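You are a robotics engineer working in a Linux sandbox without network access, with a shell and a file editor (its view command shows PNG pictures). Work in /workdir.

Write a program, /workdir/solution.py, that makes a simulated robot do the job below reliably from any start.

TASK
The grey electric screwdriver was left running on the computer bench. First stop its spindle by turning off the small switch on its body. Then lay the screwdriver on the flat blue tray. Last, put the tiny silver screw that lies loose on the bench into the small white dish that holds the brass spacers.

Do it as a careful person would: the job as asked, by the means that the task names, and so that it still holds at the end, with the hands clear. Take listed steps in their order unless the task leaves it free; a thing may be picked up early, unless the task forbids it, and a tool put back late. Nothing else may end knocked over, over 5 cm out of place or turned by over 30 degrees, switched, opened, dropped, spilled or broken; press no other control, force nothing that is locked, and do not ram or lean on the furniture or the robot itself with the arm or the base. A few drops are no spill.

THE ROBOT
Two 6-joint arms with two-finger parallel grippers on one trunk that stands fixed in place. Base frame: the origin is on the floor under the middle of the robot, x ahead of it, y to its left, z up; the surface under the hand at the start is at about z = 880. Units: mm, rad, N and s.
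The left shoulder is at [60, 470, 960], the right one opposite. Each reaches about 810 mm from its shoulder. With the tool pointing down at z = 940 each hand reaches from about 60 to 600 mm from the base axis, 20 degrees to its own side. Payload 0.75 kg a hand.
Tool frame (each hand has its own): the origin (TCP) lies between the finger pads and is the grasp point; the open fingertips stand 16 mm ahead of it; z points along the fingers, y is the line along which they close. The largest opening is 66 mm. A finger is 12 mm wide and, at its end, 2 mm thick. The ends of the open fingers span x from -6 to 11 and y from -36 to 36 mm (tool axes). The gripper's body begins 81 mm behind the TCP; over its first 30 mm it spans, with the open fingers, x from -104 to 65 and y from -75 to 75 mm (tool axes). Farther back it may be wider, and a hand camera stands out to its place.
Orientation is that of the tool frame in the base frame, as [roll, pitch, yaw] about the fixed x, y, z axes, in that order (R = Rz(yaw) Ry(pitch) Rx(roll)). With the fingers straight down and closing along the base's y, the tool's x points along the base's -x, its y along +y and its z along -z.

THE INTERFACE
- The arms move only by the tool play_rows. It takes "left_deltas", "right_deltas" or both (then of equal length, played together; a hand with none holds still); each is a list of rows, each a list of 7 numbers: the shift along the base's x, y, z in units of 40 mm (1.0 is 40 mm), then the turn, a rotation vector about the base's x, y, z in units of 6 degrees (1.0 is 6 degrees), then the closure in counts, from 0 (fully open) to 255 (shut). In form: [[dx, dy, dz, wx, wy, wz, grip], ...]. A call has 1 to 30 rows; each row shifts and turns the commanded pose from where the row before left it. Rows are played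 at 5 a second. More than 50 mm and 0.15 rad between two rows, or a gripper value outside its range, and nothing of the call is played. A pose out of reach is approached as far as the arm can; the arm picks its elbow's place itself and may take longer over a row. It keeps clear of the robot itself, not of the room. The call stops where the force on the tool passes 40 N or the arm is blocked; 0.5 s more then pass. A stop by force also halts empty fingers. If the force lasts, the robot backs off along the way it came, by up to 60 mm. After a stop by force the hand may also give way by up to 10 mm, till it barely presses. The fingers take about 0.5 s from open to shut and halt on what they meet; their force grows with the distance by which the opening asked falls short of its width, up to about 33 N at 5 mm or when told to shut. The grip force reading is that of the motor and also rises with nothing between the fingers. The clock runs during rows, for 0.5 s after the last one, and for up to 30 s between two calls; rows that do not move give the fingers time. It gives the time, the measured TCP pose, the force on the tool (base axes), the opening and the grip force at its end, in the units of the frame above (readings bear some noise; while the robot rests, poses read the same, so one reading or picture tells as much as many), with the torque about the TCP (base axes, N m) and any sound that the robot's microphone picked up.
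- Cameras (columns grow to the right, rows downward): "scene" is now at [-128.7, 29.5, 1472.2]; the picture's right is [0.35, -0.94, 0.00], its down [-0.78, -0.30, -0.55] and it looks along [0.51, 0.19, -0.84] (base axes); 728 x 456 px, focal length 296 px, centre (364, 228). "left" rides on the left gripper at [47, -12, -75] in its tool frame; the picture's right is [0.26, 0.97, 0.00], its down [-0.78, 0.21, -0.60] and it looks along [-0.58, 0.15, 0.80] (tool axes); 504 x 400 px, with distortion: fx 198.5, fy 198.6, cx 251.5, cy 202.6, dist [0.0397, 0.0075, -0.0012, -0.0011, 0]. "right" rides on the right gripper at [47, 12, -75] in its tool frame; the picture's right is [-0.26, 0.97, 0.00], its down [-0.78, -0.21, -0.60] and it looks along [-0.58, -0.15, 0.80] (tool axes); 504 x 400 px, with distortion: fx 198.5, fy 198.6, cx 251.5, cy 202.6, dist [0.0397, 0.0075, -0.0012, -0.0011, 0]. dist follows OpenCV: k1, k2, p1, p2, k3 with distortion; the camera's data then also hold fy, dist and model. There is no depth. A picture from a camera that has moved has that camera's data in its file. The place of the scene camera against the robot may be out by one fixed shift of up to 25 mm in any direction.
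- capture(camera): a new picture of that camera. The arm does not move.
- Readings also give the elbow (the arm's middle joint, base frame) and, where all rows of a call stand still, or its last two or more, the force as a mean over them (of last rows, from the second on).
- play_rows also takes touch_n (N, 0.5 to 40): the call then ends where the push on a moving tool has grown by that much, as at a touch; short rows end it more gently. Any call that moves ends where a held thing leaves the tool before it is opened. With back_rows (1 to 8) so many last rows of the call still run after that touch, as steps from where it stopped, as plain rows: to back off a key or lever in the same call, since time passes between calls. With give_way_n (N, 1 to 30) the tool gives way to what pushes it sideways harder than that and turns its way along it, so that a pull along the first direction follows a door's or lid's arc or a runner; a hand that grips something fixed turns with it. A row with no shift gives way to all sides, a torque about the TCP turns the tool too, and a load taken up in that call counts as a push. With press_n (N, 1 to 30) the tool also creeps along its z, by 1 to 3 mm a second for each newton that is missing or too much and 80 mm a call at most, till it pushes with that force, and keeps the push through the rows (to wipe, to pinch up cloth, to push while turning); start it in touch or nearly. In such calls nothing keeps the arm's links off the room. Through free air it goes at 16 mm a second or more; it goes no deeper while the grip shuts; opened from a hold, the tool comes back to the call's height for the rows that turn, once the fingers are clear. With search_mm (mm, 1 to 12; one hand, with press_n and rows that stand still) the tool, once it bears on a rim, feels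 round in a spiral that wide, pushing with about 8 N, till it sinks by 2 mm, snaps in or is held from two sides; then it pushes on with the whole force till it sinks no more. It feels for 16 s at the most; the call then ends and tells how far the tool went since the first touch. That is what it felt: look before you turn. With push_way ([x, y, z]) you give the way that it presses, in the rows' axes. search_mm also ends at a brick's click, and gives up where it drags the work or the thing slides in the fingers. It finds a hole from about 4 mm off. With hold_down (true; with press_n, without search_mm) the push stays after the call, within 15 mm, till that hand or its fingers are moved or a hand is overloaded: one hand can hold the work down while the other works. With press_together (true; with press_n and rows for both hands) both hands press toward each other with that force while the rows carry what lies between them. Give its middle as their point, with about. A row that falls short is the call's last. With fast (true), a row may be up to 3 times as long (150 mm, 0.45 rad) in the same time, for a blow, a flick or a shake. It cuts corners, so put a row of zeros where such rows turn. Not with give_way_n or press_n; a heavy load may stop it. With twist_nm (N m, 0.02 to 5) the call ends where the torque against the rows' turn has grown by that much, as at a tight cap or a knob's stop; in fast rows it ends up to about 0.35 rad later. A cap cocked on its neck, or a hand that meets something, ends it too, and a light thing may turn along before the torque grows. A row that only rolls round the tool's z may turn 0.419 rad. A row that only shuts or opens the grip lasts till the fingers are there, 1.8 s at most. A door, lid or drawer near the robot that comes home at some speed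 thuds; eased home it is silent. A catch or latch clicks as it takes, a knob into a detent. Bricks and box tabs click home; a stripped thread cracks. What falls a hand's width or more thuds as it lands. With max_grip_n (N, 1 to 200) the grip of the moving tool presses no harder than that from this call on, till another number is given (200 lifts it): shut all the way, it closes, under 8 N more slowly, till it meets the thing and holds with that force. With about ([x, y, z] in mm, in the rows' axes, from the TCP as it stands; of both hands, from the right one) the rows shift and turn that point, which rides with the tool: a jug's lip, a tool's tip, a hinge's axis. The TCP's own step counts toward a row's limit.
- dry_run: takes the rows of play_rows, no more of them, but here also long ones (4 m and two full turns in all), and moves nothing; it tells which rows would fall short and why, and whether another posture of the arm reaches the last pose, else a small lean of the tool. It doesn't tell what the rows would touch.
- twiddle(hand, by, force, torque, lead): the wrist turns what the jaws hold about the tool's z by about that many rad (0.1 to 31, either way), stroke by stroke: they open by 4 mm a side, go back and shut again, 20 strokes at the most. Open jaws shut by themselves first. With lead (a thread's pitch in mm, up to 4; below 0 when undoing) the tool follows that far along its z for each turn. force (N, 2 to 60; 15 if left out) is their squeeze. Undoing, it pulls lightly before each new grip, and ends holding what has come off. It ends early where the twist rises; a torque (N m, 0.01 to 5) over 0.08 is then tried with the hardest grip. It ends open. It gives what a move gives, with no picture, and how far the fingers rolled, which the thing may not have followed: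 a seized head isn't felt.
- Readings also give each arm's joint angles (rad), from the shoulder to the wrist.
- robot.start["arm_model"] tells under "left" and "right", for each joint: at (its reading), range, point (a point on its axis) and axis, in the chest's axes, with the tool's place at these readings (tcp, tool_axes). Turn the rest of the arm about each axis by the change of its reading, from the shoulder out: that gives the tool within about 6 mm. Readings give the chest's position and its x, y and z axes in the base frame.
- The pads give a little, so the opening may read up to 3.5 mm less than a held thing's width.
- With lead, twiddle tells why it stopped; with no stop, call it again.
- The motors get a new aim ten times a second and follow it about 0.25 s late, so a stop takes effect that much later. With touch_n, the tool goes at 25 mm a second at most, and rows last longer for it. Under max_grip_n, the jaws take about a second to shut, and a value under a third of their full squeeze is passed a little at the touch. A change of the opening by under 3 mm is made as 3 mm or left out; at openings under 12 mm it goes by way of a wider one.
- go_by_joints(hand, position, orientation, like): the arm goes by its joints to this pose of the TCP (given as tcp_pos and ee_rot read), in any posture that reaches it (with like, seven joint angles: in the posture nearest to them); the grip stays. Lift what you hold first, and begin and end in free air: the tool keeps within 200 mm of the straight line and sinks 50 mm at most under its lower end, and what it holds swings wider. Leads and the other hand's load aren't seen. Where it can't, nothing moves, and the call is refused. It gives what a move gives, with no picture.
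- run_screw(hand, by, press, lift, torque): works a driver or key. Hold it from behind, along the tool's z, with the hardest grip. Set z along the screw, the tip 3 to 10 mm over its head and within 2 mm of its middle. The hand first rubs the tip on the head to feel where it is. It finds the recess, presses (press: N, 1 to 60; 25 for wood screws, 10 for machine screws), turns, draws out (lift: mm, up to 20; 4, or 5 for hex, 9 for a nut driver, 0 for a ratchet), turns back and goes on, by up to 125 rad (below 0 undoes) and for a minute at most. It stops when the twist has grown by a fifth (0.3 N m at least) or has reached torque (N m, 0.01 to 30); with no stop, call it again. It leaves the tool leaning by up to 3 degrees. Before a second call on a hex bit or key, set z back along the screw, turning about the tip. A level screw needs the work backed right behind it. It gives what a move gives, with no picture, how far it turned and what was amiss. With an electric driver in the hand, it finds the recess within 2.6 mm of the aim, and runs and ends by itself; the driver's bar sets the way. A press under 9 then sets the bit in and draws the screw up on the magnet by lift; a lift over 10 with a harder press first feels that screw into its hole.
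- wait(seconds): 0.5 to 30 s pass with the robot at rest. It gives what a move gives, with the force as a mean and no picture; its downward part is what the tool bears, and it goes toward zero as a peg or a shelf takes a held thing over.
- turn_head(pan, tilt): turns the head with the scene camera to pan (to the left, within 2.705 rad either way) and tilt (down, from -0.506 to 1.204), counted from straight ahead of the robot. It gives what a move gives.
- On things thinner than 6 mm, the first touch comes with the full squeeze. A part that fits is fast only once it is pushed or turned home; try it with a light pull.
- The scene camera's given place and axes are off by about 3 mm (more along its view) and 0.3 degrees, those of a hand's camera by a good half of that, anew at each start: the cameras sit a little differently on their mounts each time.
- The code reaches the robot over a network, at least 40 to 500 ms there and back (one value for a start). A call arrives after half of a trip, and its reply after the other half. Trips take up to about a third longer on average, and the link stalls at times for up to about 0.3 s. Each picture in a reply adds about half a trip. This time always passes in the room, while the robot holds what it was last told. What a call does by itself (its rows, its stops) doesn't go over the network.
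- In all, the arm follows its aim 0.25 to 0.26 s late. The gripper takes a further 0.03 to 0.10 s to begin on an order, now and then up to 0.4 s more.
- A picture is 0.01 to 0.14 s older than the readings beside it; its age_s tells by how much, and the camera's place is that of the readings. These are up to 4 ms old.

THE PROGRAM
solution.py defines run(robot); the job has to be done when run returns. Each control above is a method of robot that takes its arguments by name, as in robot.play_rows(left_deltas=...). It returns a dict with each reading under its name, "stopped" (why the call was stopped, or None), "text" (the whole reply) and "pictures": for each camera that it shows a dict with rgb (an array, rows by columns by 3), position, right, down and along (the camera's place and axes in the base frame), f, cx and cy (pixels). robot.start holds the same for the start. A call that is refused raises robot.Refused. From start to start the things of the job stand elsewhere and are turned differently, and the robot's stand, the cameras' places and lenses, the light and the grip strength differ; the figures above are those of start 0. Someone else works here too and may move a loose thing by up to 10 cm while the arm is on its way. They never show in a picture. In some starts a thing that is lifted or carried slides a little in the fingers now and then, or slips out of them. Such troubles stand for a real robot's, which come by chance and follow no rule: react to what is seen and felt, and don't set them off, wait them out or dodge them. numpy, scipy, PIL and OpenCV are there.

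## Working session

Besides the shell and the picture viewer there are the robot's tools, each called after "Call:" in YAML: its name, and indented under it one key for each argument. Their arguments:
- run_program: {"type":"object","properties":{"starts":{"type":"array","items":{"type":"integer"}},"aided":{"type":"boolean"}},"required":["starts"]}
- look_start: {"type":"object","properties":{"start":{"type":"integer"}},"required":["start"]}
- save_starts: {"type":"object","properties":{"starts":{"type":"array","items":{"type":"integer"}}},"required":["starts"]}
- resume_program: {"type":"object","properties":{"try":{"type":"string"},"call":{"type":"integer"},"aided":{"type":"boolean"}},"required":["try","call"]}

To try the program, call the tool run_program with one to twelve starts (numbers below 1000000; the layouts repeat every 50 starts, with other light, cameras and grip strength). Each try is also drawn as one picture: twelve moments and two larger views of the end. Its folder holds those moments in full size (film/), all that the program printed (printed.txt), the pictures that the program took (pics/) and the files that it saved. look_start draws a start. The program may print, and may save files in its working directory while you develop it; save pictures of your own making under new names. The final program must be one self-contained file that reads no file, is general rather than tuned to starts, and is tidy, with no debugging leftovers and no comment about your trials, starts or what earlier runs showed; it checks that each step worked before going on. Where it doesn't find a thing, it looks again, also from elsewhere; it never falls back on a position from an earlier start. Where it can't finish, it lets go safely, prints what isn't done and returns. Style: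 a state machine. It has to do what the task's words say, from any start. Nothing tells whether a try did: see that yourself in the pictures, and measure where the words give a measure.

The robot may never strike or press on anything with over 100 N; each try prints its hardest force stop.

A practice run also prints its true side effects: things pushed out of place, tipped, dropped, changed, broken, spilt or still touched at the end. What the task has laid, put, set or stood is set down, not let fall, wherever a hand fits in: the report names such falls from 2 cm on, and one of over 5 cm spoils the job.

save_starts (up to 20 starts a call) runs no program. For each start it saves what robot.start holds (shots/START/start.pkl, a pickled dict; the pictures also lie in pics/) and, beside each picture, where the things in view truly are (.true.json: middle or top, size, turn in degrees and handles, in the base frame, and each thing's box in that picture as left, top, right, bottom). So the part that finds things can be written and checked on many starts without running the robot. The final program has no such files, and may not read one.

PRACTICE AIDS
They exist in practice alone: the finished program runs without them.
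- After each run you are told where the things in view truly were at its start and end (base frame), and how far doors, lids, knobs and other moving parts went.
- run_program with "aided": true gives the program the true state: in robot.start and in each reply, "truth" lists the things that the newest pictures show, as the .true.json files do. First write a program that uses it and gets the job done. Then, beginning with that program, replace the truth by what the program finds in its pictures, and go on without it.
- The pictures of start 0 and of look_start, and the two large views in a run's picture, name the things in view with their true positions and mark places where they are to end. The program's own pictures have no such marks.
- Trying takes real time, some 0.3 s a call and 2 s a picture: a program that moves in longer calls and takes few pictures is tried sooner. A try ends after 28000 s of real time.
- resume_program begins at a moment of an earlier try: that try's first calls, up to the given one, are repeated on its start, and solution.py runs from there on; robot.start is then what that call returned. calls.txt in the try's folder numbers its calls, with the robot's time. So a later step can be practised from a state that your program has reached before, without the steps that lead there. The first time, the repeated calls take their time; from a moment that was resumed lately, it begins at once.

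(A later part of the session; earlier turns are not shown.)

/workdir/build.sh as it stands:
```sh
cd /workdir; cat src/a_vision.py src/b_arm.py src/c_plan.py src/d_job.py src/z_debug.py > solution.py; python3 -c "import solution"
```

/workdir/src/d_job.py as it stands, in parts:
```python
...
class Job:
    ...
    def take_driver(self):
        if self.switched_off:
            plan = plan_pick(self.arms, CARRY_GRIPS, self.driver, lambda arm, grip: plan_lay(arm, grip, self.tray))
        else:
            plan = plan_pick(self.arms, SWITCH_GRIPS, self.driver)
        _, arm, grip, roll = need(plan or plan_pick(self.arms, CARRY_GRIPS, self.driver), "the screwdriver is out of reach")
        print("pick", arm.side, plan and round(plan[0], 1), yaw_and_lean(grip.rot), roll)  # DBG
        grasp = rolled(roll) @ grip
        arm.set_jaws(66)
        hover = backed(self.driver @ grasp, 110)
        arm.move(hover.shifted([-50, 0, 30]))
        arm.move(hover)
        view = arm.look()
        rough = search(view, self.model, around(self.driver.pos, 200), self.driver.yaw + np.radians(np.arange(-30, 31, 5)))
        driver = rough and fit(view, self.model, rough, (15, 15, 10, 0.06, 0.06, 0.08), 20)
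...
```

View /workdir/v/a.png

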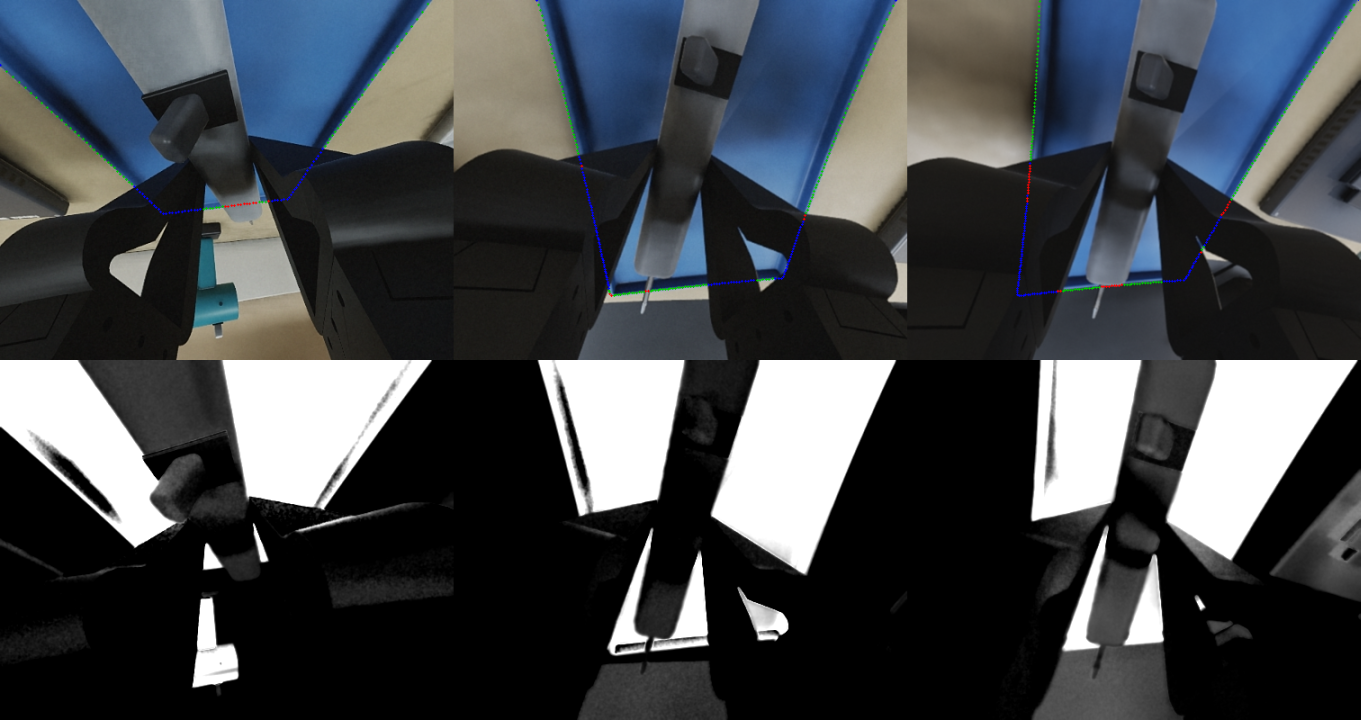

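```bash
cd /workdir && sed -i 's/^        print("pick", arm.side/        print("   pick", arm.side/' src/d_job.py && sh build.sh && python3 -c "import solution"
```

```text
(no output)
```

Call:
run_program:
  starts: [4,6,25,5,12,33]

```text
start 4: the program ran to its end; ended at 190 s after 175 calls; force stops 1, the hardest at 40 N; side effects: none; picture: runs/015_start4/film.png
truly, at the start (base frame, mm): electric screwdriver switch middle [487.0, 120.0, 912.0], turned to 28.0 degrees (shut -28.0, open 28.0); electric screwdriver middle [490.0, 182.0, 893.0], turned 90.0 degrees; repair tray middle [429.0, -119.0, 887.0], turned 11.0 degrees; hex screw middle [316.0, 264.0, 884.0], turned -50.0 degrees; parts dish middle [397.0, 114.0, 887.0], turned 36.0 degrees; brass board spacer middle [370.0, 102.0, 887.0], turned 43.0 degrees; brass board spacer middle [396.0, 132.0, 887.0], turned 89.0 degrees; brass board spacer middle [426.0, 127.0, 887.0], turned 112.0 degrees; patch cable middle [380.0, 430.0, 883.0]; crimping press lever middle [671.0, 180.0, 1087.0], turned to -0.0 degrees (shut 0.0, open 50.0); network plug middle [527.0, 370.0, 886.0], turned -90.0 degrees; cable lug middle [600.0, 320.0, 887.0], turned 90.0 degrees; laptop service hatch middle [440.0, -392.0, 912.0], turned to -0.0 degrees (shut 0.0, open 110.0); air duster switch middle [714.0, -105.0, 1055.0], turned to -28.0 degrees (shut -28.0, open 28.0); network plug middle [527.0, 490.0, 886.0], turned -90.0 degrees; crimping press middle [668.0, 180.0, 945.0], turned -90.0 degrees
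truly, at the end (base frame, mm): electric screwdriver switch middle [440.0, -80.0, 916.0], turned to -28.0 degrees (shut -28.0, open 28.0); electric screwdriver middle [377.0, -78.0, 897.0], turned 175.0 degrees; repair tray middle [428.0, -114.0, 887.0], turned 11.0 degrees; hex screw middle [381.0, 90.0, 888.0], turned -179.0 degrees; parts dish middle [397.0, 115.0, 887.0], turned 36.0 degrees; patch cable middle [380.0, 430.0, 883.0]; laptop service hatch middle [440.0, -392.0, 912.0], turned to -0.0 degrees (shut 0.0, open 110.0); laptop base middle [448.0, -430.0, 895.0], turned -90.0 degrees; network plug middle [527.0, 370.0, 886.0], turned -90.0 degrees; hard disk middle [350.0, 730.0, 965.0], turned -90.0 degrees; network plug middle [527.0, 490.0, 886.0], turned -90.0 degrees; hard disk middle [425.0, 730.0, 965.0], turned -90.0 degrees; brass board spacer middle [396.0, 133.0, 887.0], turned 89.0 degrees; disk rack middle [388.0, 730.0, 911.0], turned -90.0 degrees; brass board spacer middle [426.0, 128.0, 887.0], turned 112.0 degrees; cable lug middle [600.0, 320.0, 887.0], turned 90.0 degrees
truly, parts that move: electric screwdriver switch turns from -28 (shut) to 28 (open) degrees: 28 at the start, -28 to 28 on the way, -28 at the end; crimping press lever turns from 0 (shut) to 50 (open) degrees: -0 at the start, -0 to -0 on the way, -0 at the end; laptop service hatch turns from 0 (shut) to 110 (open) degrees: -0 at the start, -0 to -0 on the way, -0 at the end; air duster switch turns from -28 (shut) to 28 (open) degrees: -28 at the start, -28 to -28 on the way, -28 at the end; cable tester power switch turns from -28 (shut) to 28 (open) degrees: -28 at the start, -28 to -28 on the way, -28 at the end
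Trouble: the left arm stopped: stopped in row 1 (left hand): the force on the tool passed its limit at 40 N (the readings are from after the stop); th
Done: the screwdriver is off and on the tray, the screw is in the dish.
calls 175 pics 31 clock 190.1

start 6: the program ran to its end; ended at 346 s after 336 calls; force stops 0; side effects: none; picture: runs/015_start6/film.png
truly, at the start (base frame, mm): electric screwdriver middle [424.0, 99.0, 893.0], turned 91.0 degrees; repair tray middle [401.0, -178.0, 887.0], turned -178.0 degrees; hex screw middle [217.0, 167.0, 884.0], turned 94.0 degrees; parts dish middle [330.0, 126.0, 887.0], turned 77.0 degrees; brass board spacer middle [317.0, 139.0, 887.0], turned 130.0 degrees; brass board spacer middle [317.0, 99.0, 887.0], turned 84.0 degrees; brass board spacer middle [341.0, 117.0, 887.0], turned 107.0 degrees; brass board spacer middle [343.0, 155.0, 887.0], turned 153.0 degrees; crimping press lever middle [621.0, 130.0, 1087.0], turned to -0.0 degrees (shut 0.0, open 50.0); patch cable middle [330.0, 380.0, 883.0]; network plug middle [477.0, 320.0, 886.0], turned -90.0 degrees; cable lug middle [550.0, 270.0, 887.0], turned 90.0 degrees; air duster switch middle [664.0, -155.0, 1055.0], turned to -28.0 degrees (shut -28.0, open 28.0); air duster middle [668.0, -205.0, 964.0], turned -90.0 degrees; crimping press middle [618.0, 130.0, 945.0], turned -90.0 degrees; laptop service hatch middle [390.0, -442.0, 912.0], turned to -0.0 degrees (shut 0.0, open 110.0)
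truly, at the end (base frame, mm): electric screwdriver switch middle [462.0, -186.0, 916.0], turned to -28.0 degrees (shut -28.0, open 28.0); electric screwdriver middle [401.0, -176.0, 897.0], turned 167.0 degrees; repair tray middle [401.0, -178.0, 887.0], turned -178.0 degrees; hex screw middle [317.0, 110.0, 887.0], turned 25.0 degrees; parts dish middle [326.0, 127.0, 887.0], turned 76.0 degrees; laptop service hatch middle [390.0, -442.0, 912.0], turned to -0.0 degrees (shut 0.0, open 110.0); patch cable middle [330.0, 380.0, 883.0]; laptop base middle [398.0, -480.0, 895.0], turned -90.0 degrees; hard disk middle [300.0, 680.0, 965.0], turned -90.0 degrees; network plug middle [477.0, 440.0, 886.0], turned -90.0 degrees; hard disk middle [375.0, 680.0, 965.0], turned -90.0 degrees; network plug middle [477.0, 320.0, 886.0], turned -90.0 degrees; disk rack middle [338.0, 680.0, 911.0], turned -90.0 degrees; brass board spacer middle [340.0, 156.0, 887.0], turned 153.0 degrees; brass board spacer middle [314.0, 140.0, 887.0], turned 129.0 degrees; cable lug middle [550.0, 270.0, 887.0], turned 90.0 degrees
truly, parts that move: crimping press lever turns from 0 (shut) to 50 (open) degrees: -0 at the start, -0 to -0 on the way, -0 at the end; air duster switch turns from -28 (shut) to 28 (open) degrees: -28 at the start, -28 to -28 on the way, -28 at the end; laptop service hatch turns from 0 (shut) to 110 (open) degrees: -0 at the start, -0 to -0 on the way, -0 at the end; disk copier power switch turns from -28 (shut) to 28 (open) degrees: -28 at the start, -28 to -28 on the way, -28 at the end; cable tester power switch turns from -28 (shut) to 28 (open) degrees: -28 at the start, -28 to -28 on the way, -28 at the end; electric screwdriver switch turns from -28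 (shut) to 28 (open) degrees: 28 at the start, -28 to 28 on the way, -28 at the end
Trouble: the fingers missed the screw
Done: the screwdriver is off and on the tray, the screw is in the dish.
calls 336 pics 49 clock 345.6

start 25: the program ran to its end; ended at 174 s after 189 calls; force stops 0; side effects: none; picture: runs/015_start25/film.png
truly, at the start (base frame, mm): electric screwdriver switch middle [392.0, 165.0, 912.0], turned to 28.0 degrees (shut -28.0, open 28.0); electric screwdriver middle [406.0, 226.0, 893.0], turned 80.0 degrees; repair tray middle [385.0, -75.0, 887.0], turned 6.0 degrees; hex screw middle [366.0, 370.0, 884.0], turned -12.0 degrees; parts dish middle [245.0, 116.0, 887.0], turned -33.0 degrees; laptop service hatch middle [390.0, -342.0, 912.0], turned to -0.0 degrees (shut 0.0, open 110.0); laptop base middle [398.0, -380.0, 895.0], turned -90.0 degrees; patch cable middle [330.0, 480.0, 883.0]; brass board spacer middle [262.0, 123.0, 887.0], turned 20.0 degrees; brass board spacer middle [268.0, 94.0, 887.0], turned 43.0 degrees; network plug middle [477.0, 420.0, 886.0], turned -90.0 degrees; crimping press lever middle [621.0, 230.0, 1087.0], turned to -0.0 degrees (shut 0.0, open 50.0); cable lug middle [550.0, 370.0, 887.0], turned 90.0 degrees; audio lead middle [318.0, -764.0, 883.0]; network plug middle [477.0, 540.0, 886.0], turned -90.0 degrees
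truly, at the end (base frame, mm): electric screwdriver switch middle [418.0, -24.0, 916.0], turned to -28.0 degrees (shut -28.0, open 28.0); electric screwdriver middle [357.0, -34.0, 897.0], turned -174.0 degrees; repair tray middle [383.0, -70.0, 887.0], turned 6.0 degrees; hex screw middle [247.0, 130.0, 888.0], turned 32.0 degrees; parts dish middle [245.0, 119.0, 887.0], turned -33.0 degrees; patch cable middle [330.0, 480.0, 883.0]; laptop service hatch middle [390.0, -342.0, 912.0], turned to -0.0 degrees (shut 0.0, open 110.0); laptop base middle [398.0, -380.0, 895.0], turned -90.0 degrees; network plug middle [477.0, 420.0, 886.0], turned -90.0 degrees; network plug middle [477.0, 540.0, 886.0], turned -90.0 degrees; cable lug middle [550.0, 370.0, 887.0], turned 90.0 degrees; crimping press lever middle [621.0, 230.0, 1087.0], turned to -0.0 degrees (shut 0.0, open 50.0); brass board spacer middle [224.0, 139.0, 887.0], turned -26.0 degrees; brass board spacer middle [262.0, 126.0, 887.0], turned 20.0 degrees; hard disk middle [300.0, 780.0, 965.0], turned -90.0 degrees; brass board spacer middle [233.0, 111.0, 887.0], turned -3.0 degrees
truly, parts that move: electric screwdriver switch turns from -28 (shut) to 28 (open) degrees: 28 at the start, -28 to 28 on the way, -28 at the end; laptop service hatch turns from 0 (shut) to 110 (open) degrees: -0 at the start, -0 to -0 on the way, -0 at the end; crimping press lever turns from 0 (shut) to 50 (open) degrees: -0 at the start, -0 to -0 on the way, -0 at the end; cable tester power switch turns from -28 (shut) to 28 (open) degrees: -28 at the start, -28 to -28 on the way, -28 at the end; air duster switch turns from -28 (shut) to 28 (open) degrees: -28 at the start, -28 to -28 on the way, -28 at the end
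Done: the screwdriver is off and on the tray, the screw is in the dish.
calls 189 pics 29 clock 174.0

start 5: the program ran to its end; ended at 151 s after 154 calls; force stops 0; side effects: none; picture: runs/015_start5/film.png
truly, at the start (base frame, mm): electric screwdriver switch middle [370.0, 126.0, 912.0], turned to 28.0 degrees (shut -28.0, open 28.0); electric screwdriver middle [383.0, 187.0, 893.0], turned 81.0 degrees; repair tray middle [400.0, -91.0, 887.0], turned -35.0 degrees; hex screw middle [323.0, 221.0, 884.0], turned -170.0 degrees; parts dish middle [263.0, 237.0, 887.0], turned -87.0 degrees; laptop service hatch middle [390.0, -392.0, 912.0], turned to -0.0 degrees (shut 0.0, open 110.0); patch cable middle [330.0, 430.0, 883.0]; laptop base middle [398.0, -430.0, 895.0], turned -90.0 degrees; brass board spacer middle [268.0, 266.0, 887.0], turned -80.0 degrees; network plug middle [477.0, 370.0, 886.0], turned -90.0 degrees; brass board spacer middle [279.0, 228.0, 887.0], turned -34.0 degrees; network plug middle [477.0, 490.0, 886.0], turned -90.0 degrees; cable lug middle [550.0, 320.0, 887.0], turned 90.0 degrees; crimping press lever middle [621.0, 180.0, 1087.0], turned to -0.0 degrees (shut 0.0, open 50.0); cable tester power switch middle [634.0, 387.0, 923.0], turned to -28.0 degrees (shut -28.0, open 28.0); hard disk middle [300.0, 730.0, 965.0], turned -90.0 degrees
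truly, at the end (base frame, mm): electric screwdriver switch middle [415.0, -40.0, 916.0], turned to -28.0 degrees (shut -28.0, open 28.0); electric screwdriver middle [353.0, -53.0, 897.0], turned -171.0 degrees; repair tray middle [398.0, -84.0, 887.0], turned -35.0 degrees; hex screw middle [267.0, 256.0, 888.0], turned -121.0 degrees; parts dish middle [262.0, 240.0, 887.0], turned -87.0 degrees; laptop service hatch middle [390.0, -392.0, 912.0], turned to -0.0 degrees (shut 0.0, open 110.0); patch cable middle [330.0, 430.0, 883.0]; laptop base middle [398.0, -430.0, 895.0], turned -90.0 degrees; brass board spacer middle [266.0, 269.0, 887.0], turned -80.0 degrees; brass board spacer middle [248.0, 245.0, 887.0], turned -57.0 degrees; brass board spacer middle [277.0, 230.0, 887.0], turned -34.0 degrees; network plug middle [477.0, 370.0, 886.0], turned -90.0 degrees; brass board spacer middle [257.0, 208.0, 887.0], turned -11.0 degrees; network plug middle [477.0, 490.0, 886.0], turned -90.0 degrees; hard disk middle [300.0, 730.0, 965.0], turned -90.0 degrees; hard disk middle [375.0, 730.0, 965.0], turned -90.0 degrees
truly, parts that move: electric screwdriver switch turns from -28 (shut) to 28 (open) degrees: 28 at the start, -28 to 28 on the way, -28 at the end; laptop service hatch turns from 0 (shut) to 110 (open) degrees: -0 at the start, -0 to -0 on the way, -0 at the end; crimping press lever turns from 0 (shut) to 50 (open) degrees: -0 at the start, -0 to -0 on the way, -0 at the end; cable tester power switch turns from -28 (shut) to 28 (open) degrees: -28 at the start, -28 to -28 on the way, -28 at the end; air duster switch turns from -28 (shut) to 28 (open) degrees: -28 at the start, -28 to -28 on the way, -28 at the end
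Done: the screwdriver is off and on the tray, the screw is in the dish.
calls 154 pics 28 clock 150.8

start 12: the program ran to its end; ended at 549 s after 434 calls; force stops 4, the hardest at 49 N; side effects: none; picture: runs/015_start12/film.png
truly, at the start (base frame, mm): electric screwdriver switch middle [503.0, 78.0, 912.0], turned to 28.0 degrees (shut -28.0, open 28.0); electric screwdriver middle [501.0, 16.0, 893.0], turned -88.0 degrees; repair tray middle [488.0, -250.0, 887.0], turned 153.0 degrees; hex screw middle [355.0, 128.0, 884.0], turned -77.0 degrees; parts dish middle [285.0, -38.0, 887.0], turned -175.0 degrees; brass board spacer middle [276.0, -54.0, 887.0], turned -122.0 degrees; brass board spacer middle [254.0, -35.0, 887.0], turned -99.0 degrees; brass board spacer middle [314.0, -42.0, 887.0], turned -168.0 degrees; brass board spacer middle [290.0, -25.0, 887.0], turned -145.0 degrees; patch cable middle [380.0, 280.0, 883.0]; network plug middle [527.0, 220.0, 886.0], turned -90.0 degrees; cable lug middle [600.0, 170.0, 887.0], turned 90.0 degrees; crimping press lever middle [671.0, 30.0, 1087.0], turned to -0.0 degrees (shut 0.0, open 50.0); network plug middle [527.0, 340.0, 886.0], turned -90.0 degrees
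truly, at the end (base frame, mm): electric screwdriver switch middle [509.0, 77.0, 912.0], turned to 28.0 degrees (shut -28.0, open 28.0); electric screwdriver middle [509.0, 14.0, 893.0], turned -87.0 degrees; repair tray middle [488.0, -250.0, 887.0], turned 153.0 degrees; parts dish middle [285.0, -38.0, 887.0], turned -175.0 degrees; hard disk middle [350.0, 580.0, 965.0], turned -90.0 degrees; hard disk middle [425.0, 580.0, 965.0], turned -90.0 degrees; laptop service hatch middle [440.0, -542.0, 912.0], turned to -0.0 degrees (shut 0.0, open 110.0); disk rack middle [388.0, 580.0, 911.0], turned -90.0 degrees; patch cable middle [380.0, 280.0, 883.0]; laptop base middle [448.0, -580.0, 895.0], turned -90.0 degrees; network plug middle [527.0, 340.0, 886.0], turned -90.0 degrees; network plug middle [527.0, 220.0, 886.0], turned -90.0 degrees
truly, parts that move: electric screwdriver switch turns from -28 (shut) to 28 (open) degrees: 28 at the start, 28 to 28 on the way, 28 at the end; crimping press lever turns from 0 (shut) to 50 (open) degrees: -0 at the start, -0 to -0 on the way, -0 at the end; laptop service hatch turns from 0 (shut) to 110 (open) degrees: -0 at the start, -0 to -0 on the way, -0 at the end; disk copier erase key slides from 0 (shut) to 3 (open) mm: -0 at the start, -0 to -0 on the way, -0 at the end; cable tester power switch turns from -28 (shut) to 28 (open) degrees: -28 at the start, -28 to -28 on the way, -28 at the end
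Trouble: the screwdriver has moved
Trouble: the screwdriver has moved
Trouble: the left arm stopped: stopped in row 1 (left hand): the force on the tool passed its limit at 49 N (the readings are from after the stop); th
Trouble: the left arm stopped: stopped in row 1 (left hand): the force on the tool passed its limit at 46 N (the readings are from after the stop); th
Trouble: the left arm stopped: stopped in row 1 (left hand): the force on the tool passed its limit at 45 N (the readings are from after the stop); th
Trouble: the left arm stopped: stopped in row 1 (left hand): the force on the tool passed its limit at 43 N (the readings are from after the stop); th
Trouble: the screwdriver has moved
Trouble: the screwdriver has moved
Trouble: the screwdriver has moved
Trouble: the screwdriver has moved
Trouble: the screwdriver has moved
Trouble: the screwdriver has moved
Trouble: the screwdriver has moved
Trouble: the screwdriver has moved
Trouble: the screwdriver has moved
Trouble: the screwdriver has moved
Trouble: the screwdriver has moved
Trouble: the screwdriver has moved
Trouble: the screwdriver has moved
Trouble: the screwdriver has moved
Trouble: the screwdriver has moved
Not done: switching the screwdriver off, laying it on the tray, putting the screw into the dish
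calls 434 pics 105 clock 549.4

start 33: the program ran to its end; ended at 157 s after 157 calls; force stops 0; side effects: none; picture: runs/015_start33/film.png
truly, at the start (base frame, mm): electric screwdriver switch middle [453.0, 151.0, 912.0], turned to 28.0 degrees (shut -28.0, open 28.0); electric screwdriver middle [418.0, 203.0, 893.0], turned 127.0 degrees; repair tray middle [367.0, -72.0, 887.0], turned -179.0 degrees; hex screw middle [227.0, 208.0, 884.0], turned -29.0 degrees; parts dish middle [261.0, 118.0, 887.0], turned -135.0 degrees; laptop service hatch middle [390.0, -392.0, 912.0], turned to -0.0 degrees (shut 0.0, open 110.0); laptop base middle [398.0, -430.0, 895.0], turned -90.0 degrees; brass board spacer middle [286.0, 134.0, 887.0], turned -128.0 degrees; brass board spacer middle [256.0, 132.0, 887.0], turned -105.0 degrees; brass board spacer middle [265.0, 100.0, 887.0], turned -82.0 degrees; brass board spacer middle [235.0, 100.0, 887.0], turned -59.0 degrees; crimping press lever middle [621.0, 180.0, 1087.0], turned to -0.0 degrees (shut 0.0, open 50.0); patch cable middle [330.0, 430.0, 883.0]; network plug middle [477.0, 370.0, 886.0], turned -90.0 degrees; cable lug middle [550.0, 320.0, 887.0], turned 90.0 degrees; network plug middle [477.0, 490.0, 886.0], turned -90.0 degrees
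truly, at the end (base frame, mm): electric screwdriver switch middle [414.0, -38.0, 916.0], turned to -28.0 degrees (shut -28.0, open 28.0); electric screwdriver middle [352.0, -42.0, 897.0], turned -180.0 degrees; repair tray middle [367.0, -66.0, 887.0], turned -179.0 degrees; hex screw middle [273.0, 124.0, 888.0], turned -175.0 degrees; parts dish middle [258.0, 119.0, 887.0], turned -134.0 degrees; laptop service hatch middle [390.0, -392.0, 912.0], turned to -0.0 degrees (shut 0.0, open 110.0); patch cable middle [330.0, 430.0, 883.0]; laptop base middle [398.0, -430.0, 895.0], turned -90.0 degrees; network plug middle [477.0, 370.0, 886.0], turned -90.0 degrees; network plug middle [477.0, 490.0, 886.0], turned -90.0 degrees; hard disk middle [300.0, 730.0, 965.0], turned -90.0 degrees; hard disk middle [375.0, 730.0, 965.0], turned -90.0 degrees; cable lug middle [550.0, 320.0, 887.0], turned 90.0 degrees; brass board spacer middle [283.0, 135.0, 887.0], turned -127.0 degrees; brass board spacer middle [253.0, 133.0, 887.0], turned -104.0 degrees; disk rack middle [338.0, 730.0, 911.0], turned -90.0 degrees
truly, parts that move: electric screwdriver switch turns from -28 (shut) to 28 (open) degrees: 28 at the start, -28 to 28 on the way, -28 at the end; laptop service hatch turns from 0 (shut) to 110 (open) degrees: -0 at the start, -0 to -0 on the way, -0 at the end; crimping press lever turns from 0 (shut) to 50 (open) degrees: -0 at the start, -0 to -0 on the way, -0 at the end; air duster switch turns from -28 (shut) to 28 (open) degrees: -28 at the start, -28 to -28 on the way, -28 at the end
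Done: the screwdriver is off and on the tray, the screw is in the dish.
calls 157 pics 28 clock 157.1
```

```bash
cd /workdir && wc -l src/*.py && cat src/a_vision.py
```

```text
  363 src/a_vision.py
  152 src/b_arm.py
  173 src/c_plan.py
  371 src/d_job.py
   34 src/z_debug.py
 1093 total
"""Switch the electric screwdriver off, lay it on the blue tray, put the loose screw in the dish.

The scene camera finds the things; a hand's own camera then fits a thing's outline, which gives
its pose relative to the fingers whatever the arm's readings are off by. Lengths are in mm.
"""
import cv2
import numpy as np
from scipy.spatial.transform import Rotation

BENCH = 880.0
WORK_AREA = (120.0, 680.0, -480.0, 520.0)      # x from, x to, y from, y to
WRIST = 200.0                                   # from the TCP back to the wrist
UP = np.array([0.0, 0.0, 1.0])
EVERY_WAY = np.radians(np.arange(0, 360, 5))


# ---------------------------------------------------------------- geometry

def turn(vector):
    return Rotation.from_rotvec(vector).as_matrix()


def turn_vector(matrix):
    return Rotation.from_matrix(matrix).as_rotvec()


def wrap(angle):
    return (angle + np.pi) % (2 * np.pi) - np.pi


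def heading(angle):
    return np.array([np.cos(angle), np.sin(angle), 0.0])


def flat_distance(a, b):
    return np.linalg.norm(np.asarray(a)[..., :2] - np.asarray(b)[..., :2], axis=-1)


def ramp(value, zero, one):
    return np.clip((value - zero) / (one - zero), 0, 1).astype(np.float32)


class Pose:
    """A rigid pose; called with points of its own frame, it gives them in the outer frame."""

    def __init__(self, pos, rot=np.eye(3)):
        self.pos, self.rot = np.array(pos, float), rot

    @classmethod
    def level(cls, pos, yaw):
        return cls(pos, turn(yaw * UP))

    def __call__(self, points):
        return np.asarray(points, float) @ self.rot.T + self.pos

    def __matmul__(self, inner):
        return Pose(self(inner.pos), self.rot @ inner.rot)

    def inverse(self):
        return Pose(-self.pos @ self.rot, self.rot.T)

    def shifted(self, shift):
        return Pose(self.pos + shift, self.rot)

    @property
    def yaw(self):
        return np.arctan2(self.rot[1, 0], self.rot[0, 0])

    @property
    def tilt(self):
        return np.arccos(np.clip(self.rot[2, 2], -1, 1))


def rounded_box(low, high, radius):
    """Points whose convex hull is a box with rounded edges."""
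    middle, half = np.add(low, high) / 2, np.subtract(high, low) / 2 - radius
    steps = np.linspace(0, np.pi / 2, 5)
    octant = np.array([np.cos(b) * heading(a) + np.sin(b) * UP for a in steps for b in steps])
    signs = [np.array([i, j, k]) for i in (-1, 1) for j in (-1, 1) for k in (-1, 1)]
    return np.vstack([middle + sign * (half + radius * octant) for sign in signs])


# ---------------------------------------------------------------- the things

class Thing:
    """patches: (colour, weight, x from, x to, y from, y to), its look from above.
    solids: (colour, points), the convex parts that make its outline; later ones hide earlier ones."""

    def __init__(self, name, height, patches, solids):
        self.name, self.height, self.patches, self.solids = name, height, patches, solids


def surround(colour, weight, x0, x1, half, gap):
    """Patches all round a rectangle."""
    far = gap + 10
    return [(colour, weight / 3, x0, x1, half + gap, half + far),
            (colour, weight / 3, x0, x1, -half - far, -half - gap),
            (colour, weight / 6, x1 + gap, x1 + far, -half, half),
            (colour, weight / 6, x0 - far, x0 - gap, -half, half)]


# The screwdriver's x points to its bit. Its toggle leans to +y when on and to -y when off.
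BODY = rounded_box([-92.5, -12.8, -12.8], [50, 12.8, 12.8], 6.3)
PLATE = rounded_box([-69, -11, 12.5], [-55, 11, 14], 0.2)
TOGGLE = rounded_box([-4.3, -3.5, 0], [4.3, 3.5, 16], 1.7)
TOGGLE_ON, TOGGLE_OFF = (Pose([-62, 0, 12.7], turn([lean, 0, 0])) for lean in (-0.49, 0.49))
DRIVER_PATCHES = [("grey", 0.8, -45, 48, -9, 9), ("grey", 0.2, -90, -78, -9, 9),
                  ("dark", 0.6, -68, -56, -8, 8), ("dark", -0.6, -45, 48, -8, 8),
                  *surround("grey", -1, -92, 50, 13, 12)]
DRIVER, DRIVER_OFF = (
    Thing("screwdriver", 26, DRIVER_PATCHES,
          [("grey", BODY), ("dark", PLATE), ("dark", toggle(TOGGLE))])
    for toggle in (TOGGLE_ON, TOGGLE_OFF))
TRAY = Thing("tray", 14, [("blue", 1, -145, 145, -90, 90), *surround("blue", -1, -150, 150, 95, 4)],
             [("blue", rounded_box([-150, -95, -7], [150, 95, 7], 2))])
DISH = Thing("dish", 14, [("white", 1, -48, 48, -33, 33), *surround("white", -1, -50, 50, 35, 6)],
             [("white", rounded_box([-50, -35, -7], [50, 35, 7], 2))])
DISH_FLOOR = -3.0                               # in the dish's own frame
SCREW_AXIS = 2.5                                # above what it lies on
FINGER = np.array([[x, 33 + y, 16] for x in (-1.5, 8.1) for y in (0.2, 2.4)]
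                  + [[x, 33 + y, -8] for x in (-6.3, 13.7) for y in (0.6, 9.4)])
OPEN_FINGERS = Thing("fingers", 0, [], [("dark", FINGER), ("dark", FINGER * [1, -1, 1])])
TIP = np.array([3.3, 0.0, 16.0])                # the middle between the fingertips, in the tool's frame


# ---------------------------------------------------------------- seeing

class View:
    """A picture with its camera. Colours are judged against the bench top, whatever the light."""

    def __init__(self, picture, shift=0.0):
        axes = np.array([picture["right"], picture["down"], picture["along"]], float).T
        self.camera = Pose(np.add(picture["position"], shift), Rotation.from_matrix(axes).as_matrix())
        self.focal = np.array([picture["f"], picture.get("fy", picture["f"])])
        self.centre = np.array([picture["cx"], picture["cy"]])
        self.distortion = picture.get("dist", np.zeros(5))
        self.rgb = np.asarray(picture["rgb"], np.float32)
        red, green, blue = cv2.split(np.log(cv2.GaussianBlur(self.rgb, (0, 0), 0.7) + 6))
        light, cold, lush = (red + green + blue) / 3, blue - red, green - (red + blue) / 2
        bright = light > np.percentile(light, 90) - 0.6
        bench = bright & (abs(cold + 0.25) < 0.25) & (abs(lush - 0.04) < 0.08)
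        bench = bench if bench.sum() > 500 else bright
        bench &= abs(cold - np.percentile(cold[bench], 40)) < 0.09
        self.light, self.cold, self.lush = light, cold, lush = [
            channel - np.median(channel[bench]) for channel in (light, cold, lush)]
        neutral = ramp(cold, 0.8, 0.55) * ramp(lush, 0.12, 0.04)
        self.colour = {
            "grey": neutral * ramp(cold, 0.0, 0.24) * ramp(light, -1.5, -1.1),
            "white": neutral * ramp(cold, 0.0, 0.24) * ramp(light, -0.9, -0.3),
            "blue": ramp(cold, 0.25, 0.8) * ramp(light, -1.6, -1.2),
            "dark": ramp(light, 0.1, -1.3),
            "black": ramp(light, -1.1, -1.5),
            "brass": ramp(cold, -0.3, -0.6) * ramp(light, -1.2, -0.9),
            "bench": ramp(abs(cold + 0.03), 0.2, 0.13) * ramp(abs(lush), 0.09, 0.06) * ramp(light, -0.9, -0.7)}
        window = int(np.clip(13 * self.focal[0] / (self.camera.pos[2] - BENCH), 6, 30)) * 2 + 1
        lighter, colder = (channel - self.background(channel, window) for channel in (light, cold))
        _, labels, stats, _ = cv2.connectedComponentsWithStats((light < -1.0).astype(np.uint8))
        robot = (labels > 0) & (stats[labels, cv2.CC_STAT_AREA] > 1500)
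        speck = ramp(np.hypot(lighter / 0.14, colder / 0.06), 0.7, 2.0)
        self.colour["robot"] = cv2.dilate(robot.astype(np.float32), np.ones((7, 7)))
        self.colour["speck"] = speck = speck * (1 - self.colour["robot"])
        self.colour["steel"] = speck * ramp(colder, -0.08, 0.02) * ramp(cold, 0.7, 0.5) * ramp(abs(lush), 0.2, 0.12)

    @staticmethod
    def background(channel, window):
        return cv2.medianBlur(np.clip(channel * 100 + 150.5, 0, 255).astype(np.uint8), window) / np.float32(100) - 1.5

    def project(self, points):
        local = self.camera.inverse()(points)
        depth = np.maximum(local[..., 2], 1e-3)
        x, y = np.clip(local[..., 0] / depth, -3, 3), np.clip(local[..., 1] / depth, -3, 3)
        k1, k2, p1, p2 = self.distortion[:4]
        r2 = x * x + y * y
        gain = 1 + k1 * r2 + k2 * r2 * r2
        bent = [x * gain + 2 * p1 * x * y + p2 * (r2 + 2 * x * x),
                y * gain + 2 * p2 * x * y + p1 * (r2 + 2 * y * y)]
        return np.stack(bent, -1) * self.focal + self.centre

    @staticmethod
    def sample(image, pixels, outside=0.0):
        pixels = np.asarray(pixels, np.float32)
        rows = pixels.reshape(-1, pixels.shape[-2], 2)
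        values = cv2.remap(image, rows[..., 0], rows[..., 1], cv2.INTER_LINEAR, borderValue=outside)
        return values.reshape(pixels.shape[:-1] + image.shape[2:])

    def at(self, colour, points, outside=0.0):
        """How much of a colour is seen at these points of the room."""
        return self.sample(self.colour[colour], self.project(points), outside)


def grid(area, z, step):
    x, y = np.meshgrid(np.arange(area[0], area[1], step), np.arange(area[2], area[3], step), indexing="ij")
    return np.stack([x, y, np.full_like(x, z)], -1)


def around(point, reach):
    return point[0] - reach, point[0] + reach, point[1] - reach, point[1] + reach


def search(view, thing, area=WORK_AREA, yaws=EVERY_WAY):
    """The pose on the bench that best matches the thing's look from above, or None."""
    step = np.abs([patch[2:] for patch in thing.patches]).max() / 40
    points = grid(area, BENCH + 0.7 * thing.height, step)
    maps = {colour: view.at(colour, points) for colour in {patch[0] for patch in thing.patches}}
    offsets = grid((-50, 51, -50, 51), 0.0, 1.0) * step
    best_score, best = 0.5, None
    for yaw in yaws:
        x, y, _ = np.moveaxis(offsets @ turn(yaw * UP), -1, 0)
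        kernels = dict.fromkeys(maps, 0)
        for colour, weight, x0, x1, y0, y1 in thing.patches:
            patch = (x >= x0) & (x <= x1) & (y >= y0) & (y <= y1)
            kernels[colour] = kernels[colour] + weight * patch / patch.sum()
        score = sum(cv2.filter2D(maps[colour], -1, kernels[colour], borderType=cv2.BORDER_CONSTANT)
                    for colour in maps)
        if score.max() > best_score:
            best_score = score.max()
            best = Pose.level(points.reshape(-1, 3)[score.argmax()] - 0.2 * thing.height * UP, yaw)
    return best


def clutter(view, points):
    """Where these points show anything but bare bench top."""
    return (view.at("speck", points) > 0.5) | (view.at("bench", points) < 0.3)


def find_screws(view, area, floor=BENCH, step=0.6):
    """Screw-sized steel specks on the bench, likeliest first, as (score, pose with x towards the head)."""
    points = grid(area, floor + SCREW_AXIS, step)
    marked, steel, bench = clutter(view, points).astype(np.uint8), view.at("steel", points), view.at("bench", points)
    half = round(17 / step)
    lengthy = np.zeros_like(marked)
    for yaw in EVERY_WAY[:36:2]:
        end = np.round(half * heading(yaw)[:2]).astype(int)
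        line = cv2.line(np.zeros((2 * half + 1,) * 2, np.uint8), half - end, half + end, 1)
        lengthy |= cv2.morphologyEx(marked, cv2.MORPH_OPEN, line | line[::-1, ::-1])
    specks = marked & ~cv2.dilate(lengthy, np.ones((3, 3))) & (steel > 0.3)
    count, labels = cv2.connectedComponents(cv2.morphologyEx(specks, cv2.MORPH_CLOSE, np.ones((3, 3))))
    found = []
    for label in np.flatnonzero(np.bincount(labels.ravel()) * step ** 2 > 22)[1:]:
        blob = points[labels == label]
        centroid = blob.mean(0)
        axis = np.linalg.svd(blob - centroid, full_matrices=False)[2][0]
        pose = Pose.level(centroid, np.arctan2(axis[1], axis[0]))
        local = pose.inverse()(blob)
        (length, width, _), middle = np.ptp(local, axis=0) + step, (local[:, 0].max() + local[:, 0].min()) / 2
        ring = abs(flat_distance(points, centroid) - 17) < 4
        score = (steel[labels == label].mean() * ramp(bench[ring].mean(), 0.3, 0.85)
                 * np.exp(-((length - 20) / 9) ** 2 - ((width - 8) / 7) ** 2))
        if score > 0.15:
            found.append((score, pose @ Pose.level([middle, 0, 0], np.pi * (middle > 0))))
    return sorted(found, key=lambda entry: -entry[0])


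def steel_in_dish(view, dish):
    """The area of fine detail on the dish's floor that is neither brass nor robot."""
    step = 0.5
    local = grid((-50, 50, -35, 35), DISH_FLOOR + SCREW_AXIS, step)
    light, kernel = view.sample(view.light, view.project(dish(local))), np.ones((11, 11))
    detail = cv2.morphologyEx(light, cv2.MORPH_CLOSE, kernel) - cv2.morphologyEx(light, cv2.MORPH_OPEN, kernel)
    other = np.maximum(view.at("brass", dish(local)), view.at("robot", dish(local), 1.0))
    floor = (abs(local[..., :2]) < [41, 26]).all(-1) & (cv2.dilate(other, np.ones((15, 15))) < 0.3)
    _, labels = cv2.connectedComponents((floor & (detail > 0.11)).astype(np.uint8))
    return np.bincount(labels.ravel())[1:].max(initial=0) * step ** 2


def silhouette(view, solid, pose):
    """Points on a convex solid's outline (in its own frame), their pixels and outward normals."""
    local = (view.camera.inverse() @ pose)(solid)
    towards = (local / np.linalg.norm(local, axis=1)[:, None]).mean(0)
    local = local @ turn(np.cross(UP, towards / np.linalg.norm(towards)))
    depth = np.maximum(local[:, 2], 5)
    pixels = local[:, :2] / depth[:, None] * view.focal
    hull = cv2.convexHull(pixels.astype(np.float32), returnPoints=False)[:, 0]
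    hull = np.r_[hull, hull[0]]
    way = np.r_[0, np.cumsum(np.linalg.norm(np.diff(pixels[hull], axis=0), axis=1))]
    stops = np.linspace(0, way[-1], int(np.clip(way[-1] / 3, 16, 400)), endpoint=False)
    weighted = np.stack([np.interp(stops, way, column / depth[hull]) for column in solid[hull].T], 1)
    points = weighted / np.interp(stops, way, 1 / depth[hull])[:, None]
    pixels = view.project(pose(points))
    along = np.roll(pixels, -1, 0) - np.roll(pixels, 1, 0)
    return points, pixels, along[:, ::-1] * [1, -1] / (np.linalg.norm(along, axis=1)[:, None] + 1e-9)


def outline(view, thing, pose):
    """Per solid: its colour and the part of its silhouette that the thing's other solids leave free."""
    parts = [silhouette(view, solid, pose) for _, solid in thing.solids]
    for index, (points, pixels, normals) in enumerate(parts):
        free = np.ones(len(points), bool)
        for other in set(range(1, len(parts))) - {index}:
            cover = parts[other][1].astype(np.float32)
            free &= np.array([cv2.pointPolygonTest(cover, tuple(pixel), True) < -1.5 for pixel in pixels])
        if free.any():
            yield thing.solids[index][0], points[free], pixels[free], normals[free]


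def find_edges(view, colour, pixels, normals, reach):
    """Per outline point: the pixel where the colour ends, whether that is clear, whether it is in view."""
    offsets = np.arange(-reach - 2, reach + 2.1, 0.5)
    rays = pixels[:, None] + offsets[:, None] * normals[:, None]
    profile = view.sample(view.colour[colour], rays, np.nan)
    windows = np.lib.stride_tricks.sliding_window_view(profile, 9, axis=1)
    fall, offsets = np.nan_to_num(windows @ [1, 1, 1, 1, 0, -1, -1, -1, -1] / 4), offsets[4:-4]
    peak = np.clip(np.argmax(fall * (1 - 0.35 * (offsets / reach) ** 2), 1), 1, len(offsets) - 2)
    before, top, after = (fall[np.arange(len(peak)), peak + k] for k in (-1, 0, 1))
    offset = offsets[peak] + 0.25 * np.clip((before - after) / np.minimum(before - 2 * top + after, -1e-6), -2, 2)
    edge = pixels + normals * offset[:, None]
    in_view = view.sample(view.colour["black"], edge + 2.5 * normals, 1.0) < 0.5
    return edge, (top > 0.15) & in_view, in_view


def fit(view, thing, guess, spread, reach=0, about=(0, 0, 0)):
    """Fit the thing's outline to the picture: the pose, or None where too little of it agrees.

    spread: how far the guess may be off along and round its own axes; reach: pixels to search first.
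    """
    def moved(change):
        rot = turn(change[3:])
        return guess @ Pose(about + change[:3] - rot @ about, rot)

    fit.info = None  # DBG
    stiffness = 1 / np.array(spread, float) ** 2
    change = np.zeros(6)
    if reach:
        slope = (view.project(guess(about + np.eye(3))) - view.project(guess(about))).T
        slides = grid(around((0, 0), reach), 0, 2.0)[..., :2].reshape(-1, 2)
        shifts = spread[:3] * (slides @ np.linalg.pinv(slope * spread[:3]).T)
        score, seen = np.zeros((2, len(shifts)))
        for colour, points, _, normals in outline(view, thing, guess):
            soft = cv2.GaussianBlur(view.colour[colour], (0, 0), 1.5)
            pixels = view.project(guess(points + shifts[:, None]))
            inner, outer = (view.sample(soft, pixels + side * normals, np.nan) for side in (-3, 3))
            score, seen = score + np.nansum(inner - outer, 1), seen + np.isfinite(inner - outer).sum(1)
        change[:3] = shifts[np.argmax(score / (seen + seen.max() / 2 + 1))]
    for width in (10, 8, 6, 4, 3, 3):
        parts = [(points, normals, *find_edges(view, colour, pixels, normals, width))
                 for colour, points, pixels, normals in outline(view, thing, moved(change))]
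        points, normals, edges, clear, in_view = (np.concatenate(column) for column in zip(*parts))
        if clear.sum() < 20:
            return None

        def misfit(trial):
            return ((view.project(moved(trial)(points[clear])) - edges[clear]) * normals[clear]).sum(1)

        for _ in range(3):
            error = misfit(change)
            slope = np.stack([(misfit(change + d) - error) / d.sum() for d in np.diag([0.01] * 3 + [1e-4] * 3)], 1)
            weight = 0.25 / (1 + (4 * error / width) ** 2)
            normal = slope.T @ (weight[:, None] * slope) + np.diag(stiffness)
            change = change - np.linalg.solve(normal, slope.T @ (weight * error) + stiffness * change)
    fit.info = ((abs(misfit(change)) < 1.2).sum(), in_view.sum(), len(in_view)); fit.last = moved(change)  # DBG
    return moved(change) if (abs(misfit(change)) < 1.2).sum() > 0.6 * in_view.sum() else None


def toggle_lean(view, driver):
    """Above zero where the toggle's outline shows on its on side, below zero where on its off side."""
    scores = []
    for toggle in (TOGGLE_ON, TOGGLE_OFF):
        _, pixels, normals = silhouette(view, toggle(TOGGLE), driver)
        offsets = np.arange(-4.0, 4.1, 1.0)
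        profile = view.sample(view.light, pixels[:, None] + offsets[:, None] * normals[:, None])
        scores.append(ramp(abs(profile[:, 2:] - profile[:, :-2]).max(1), 0.05, 0.2).mean())
    toggle_lean.info = scores  # DBG
    return scores[0] - scores[1]
```

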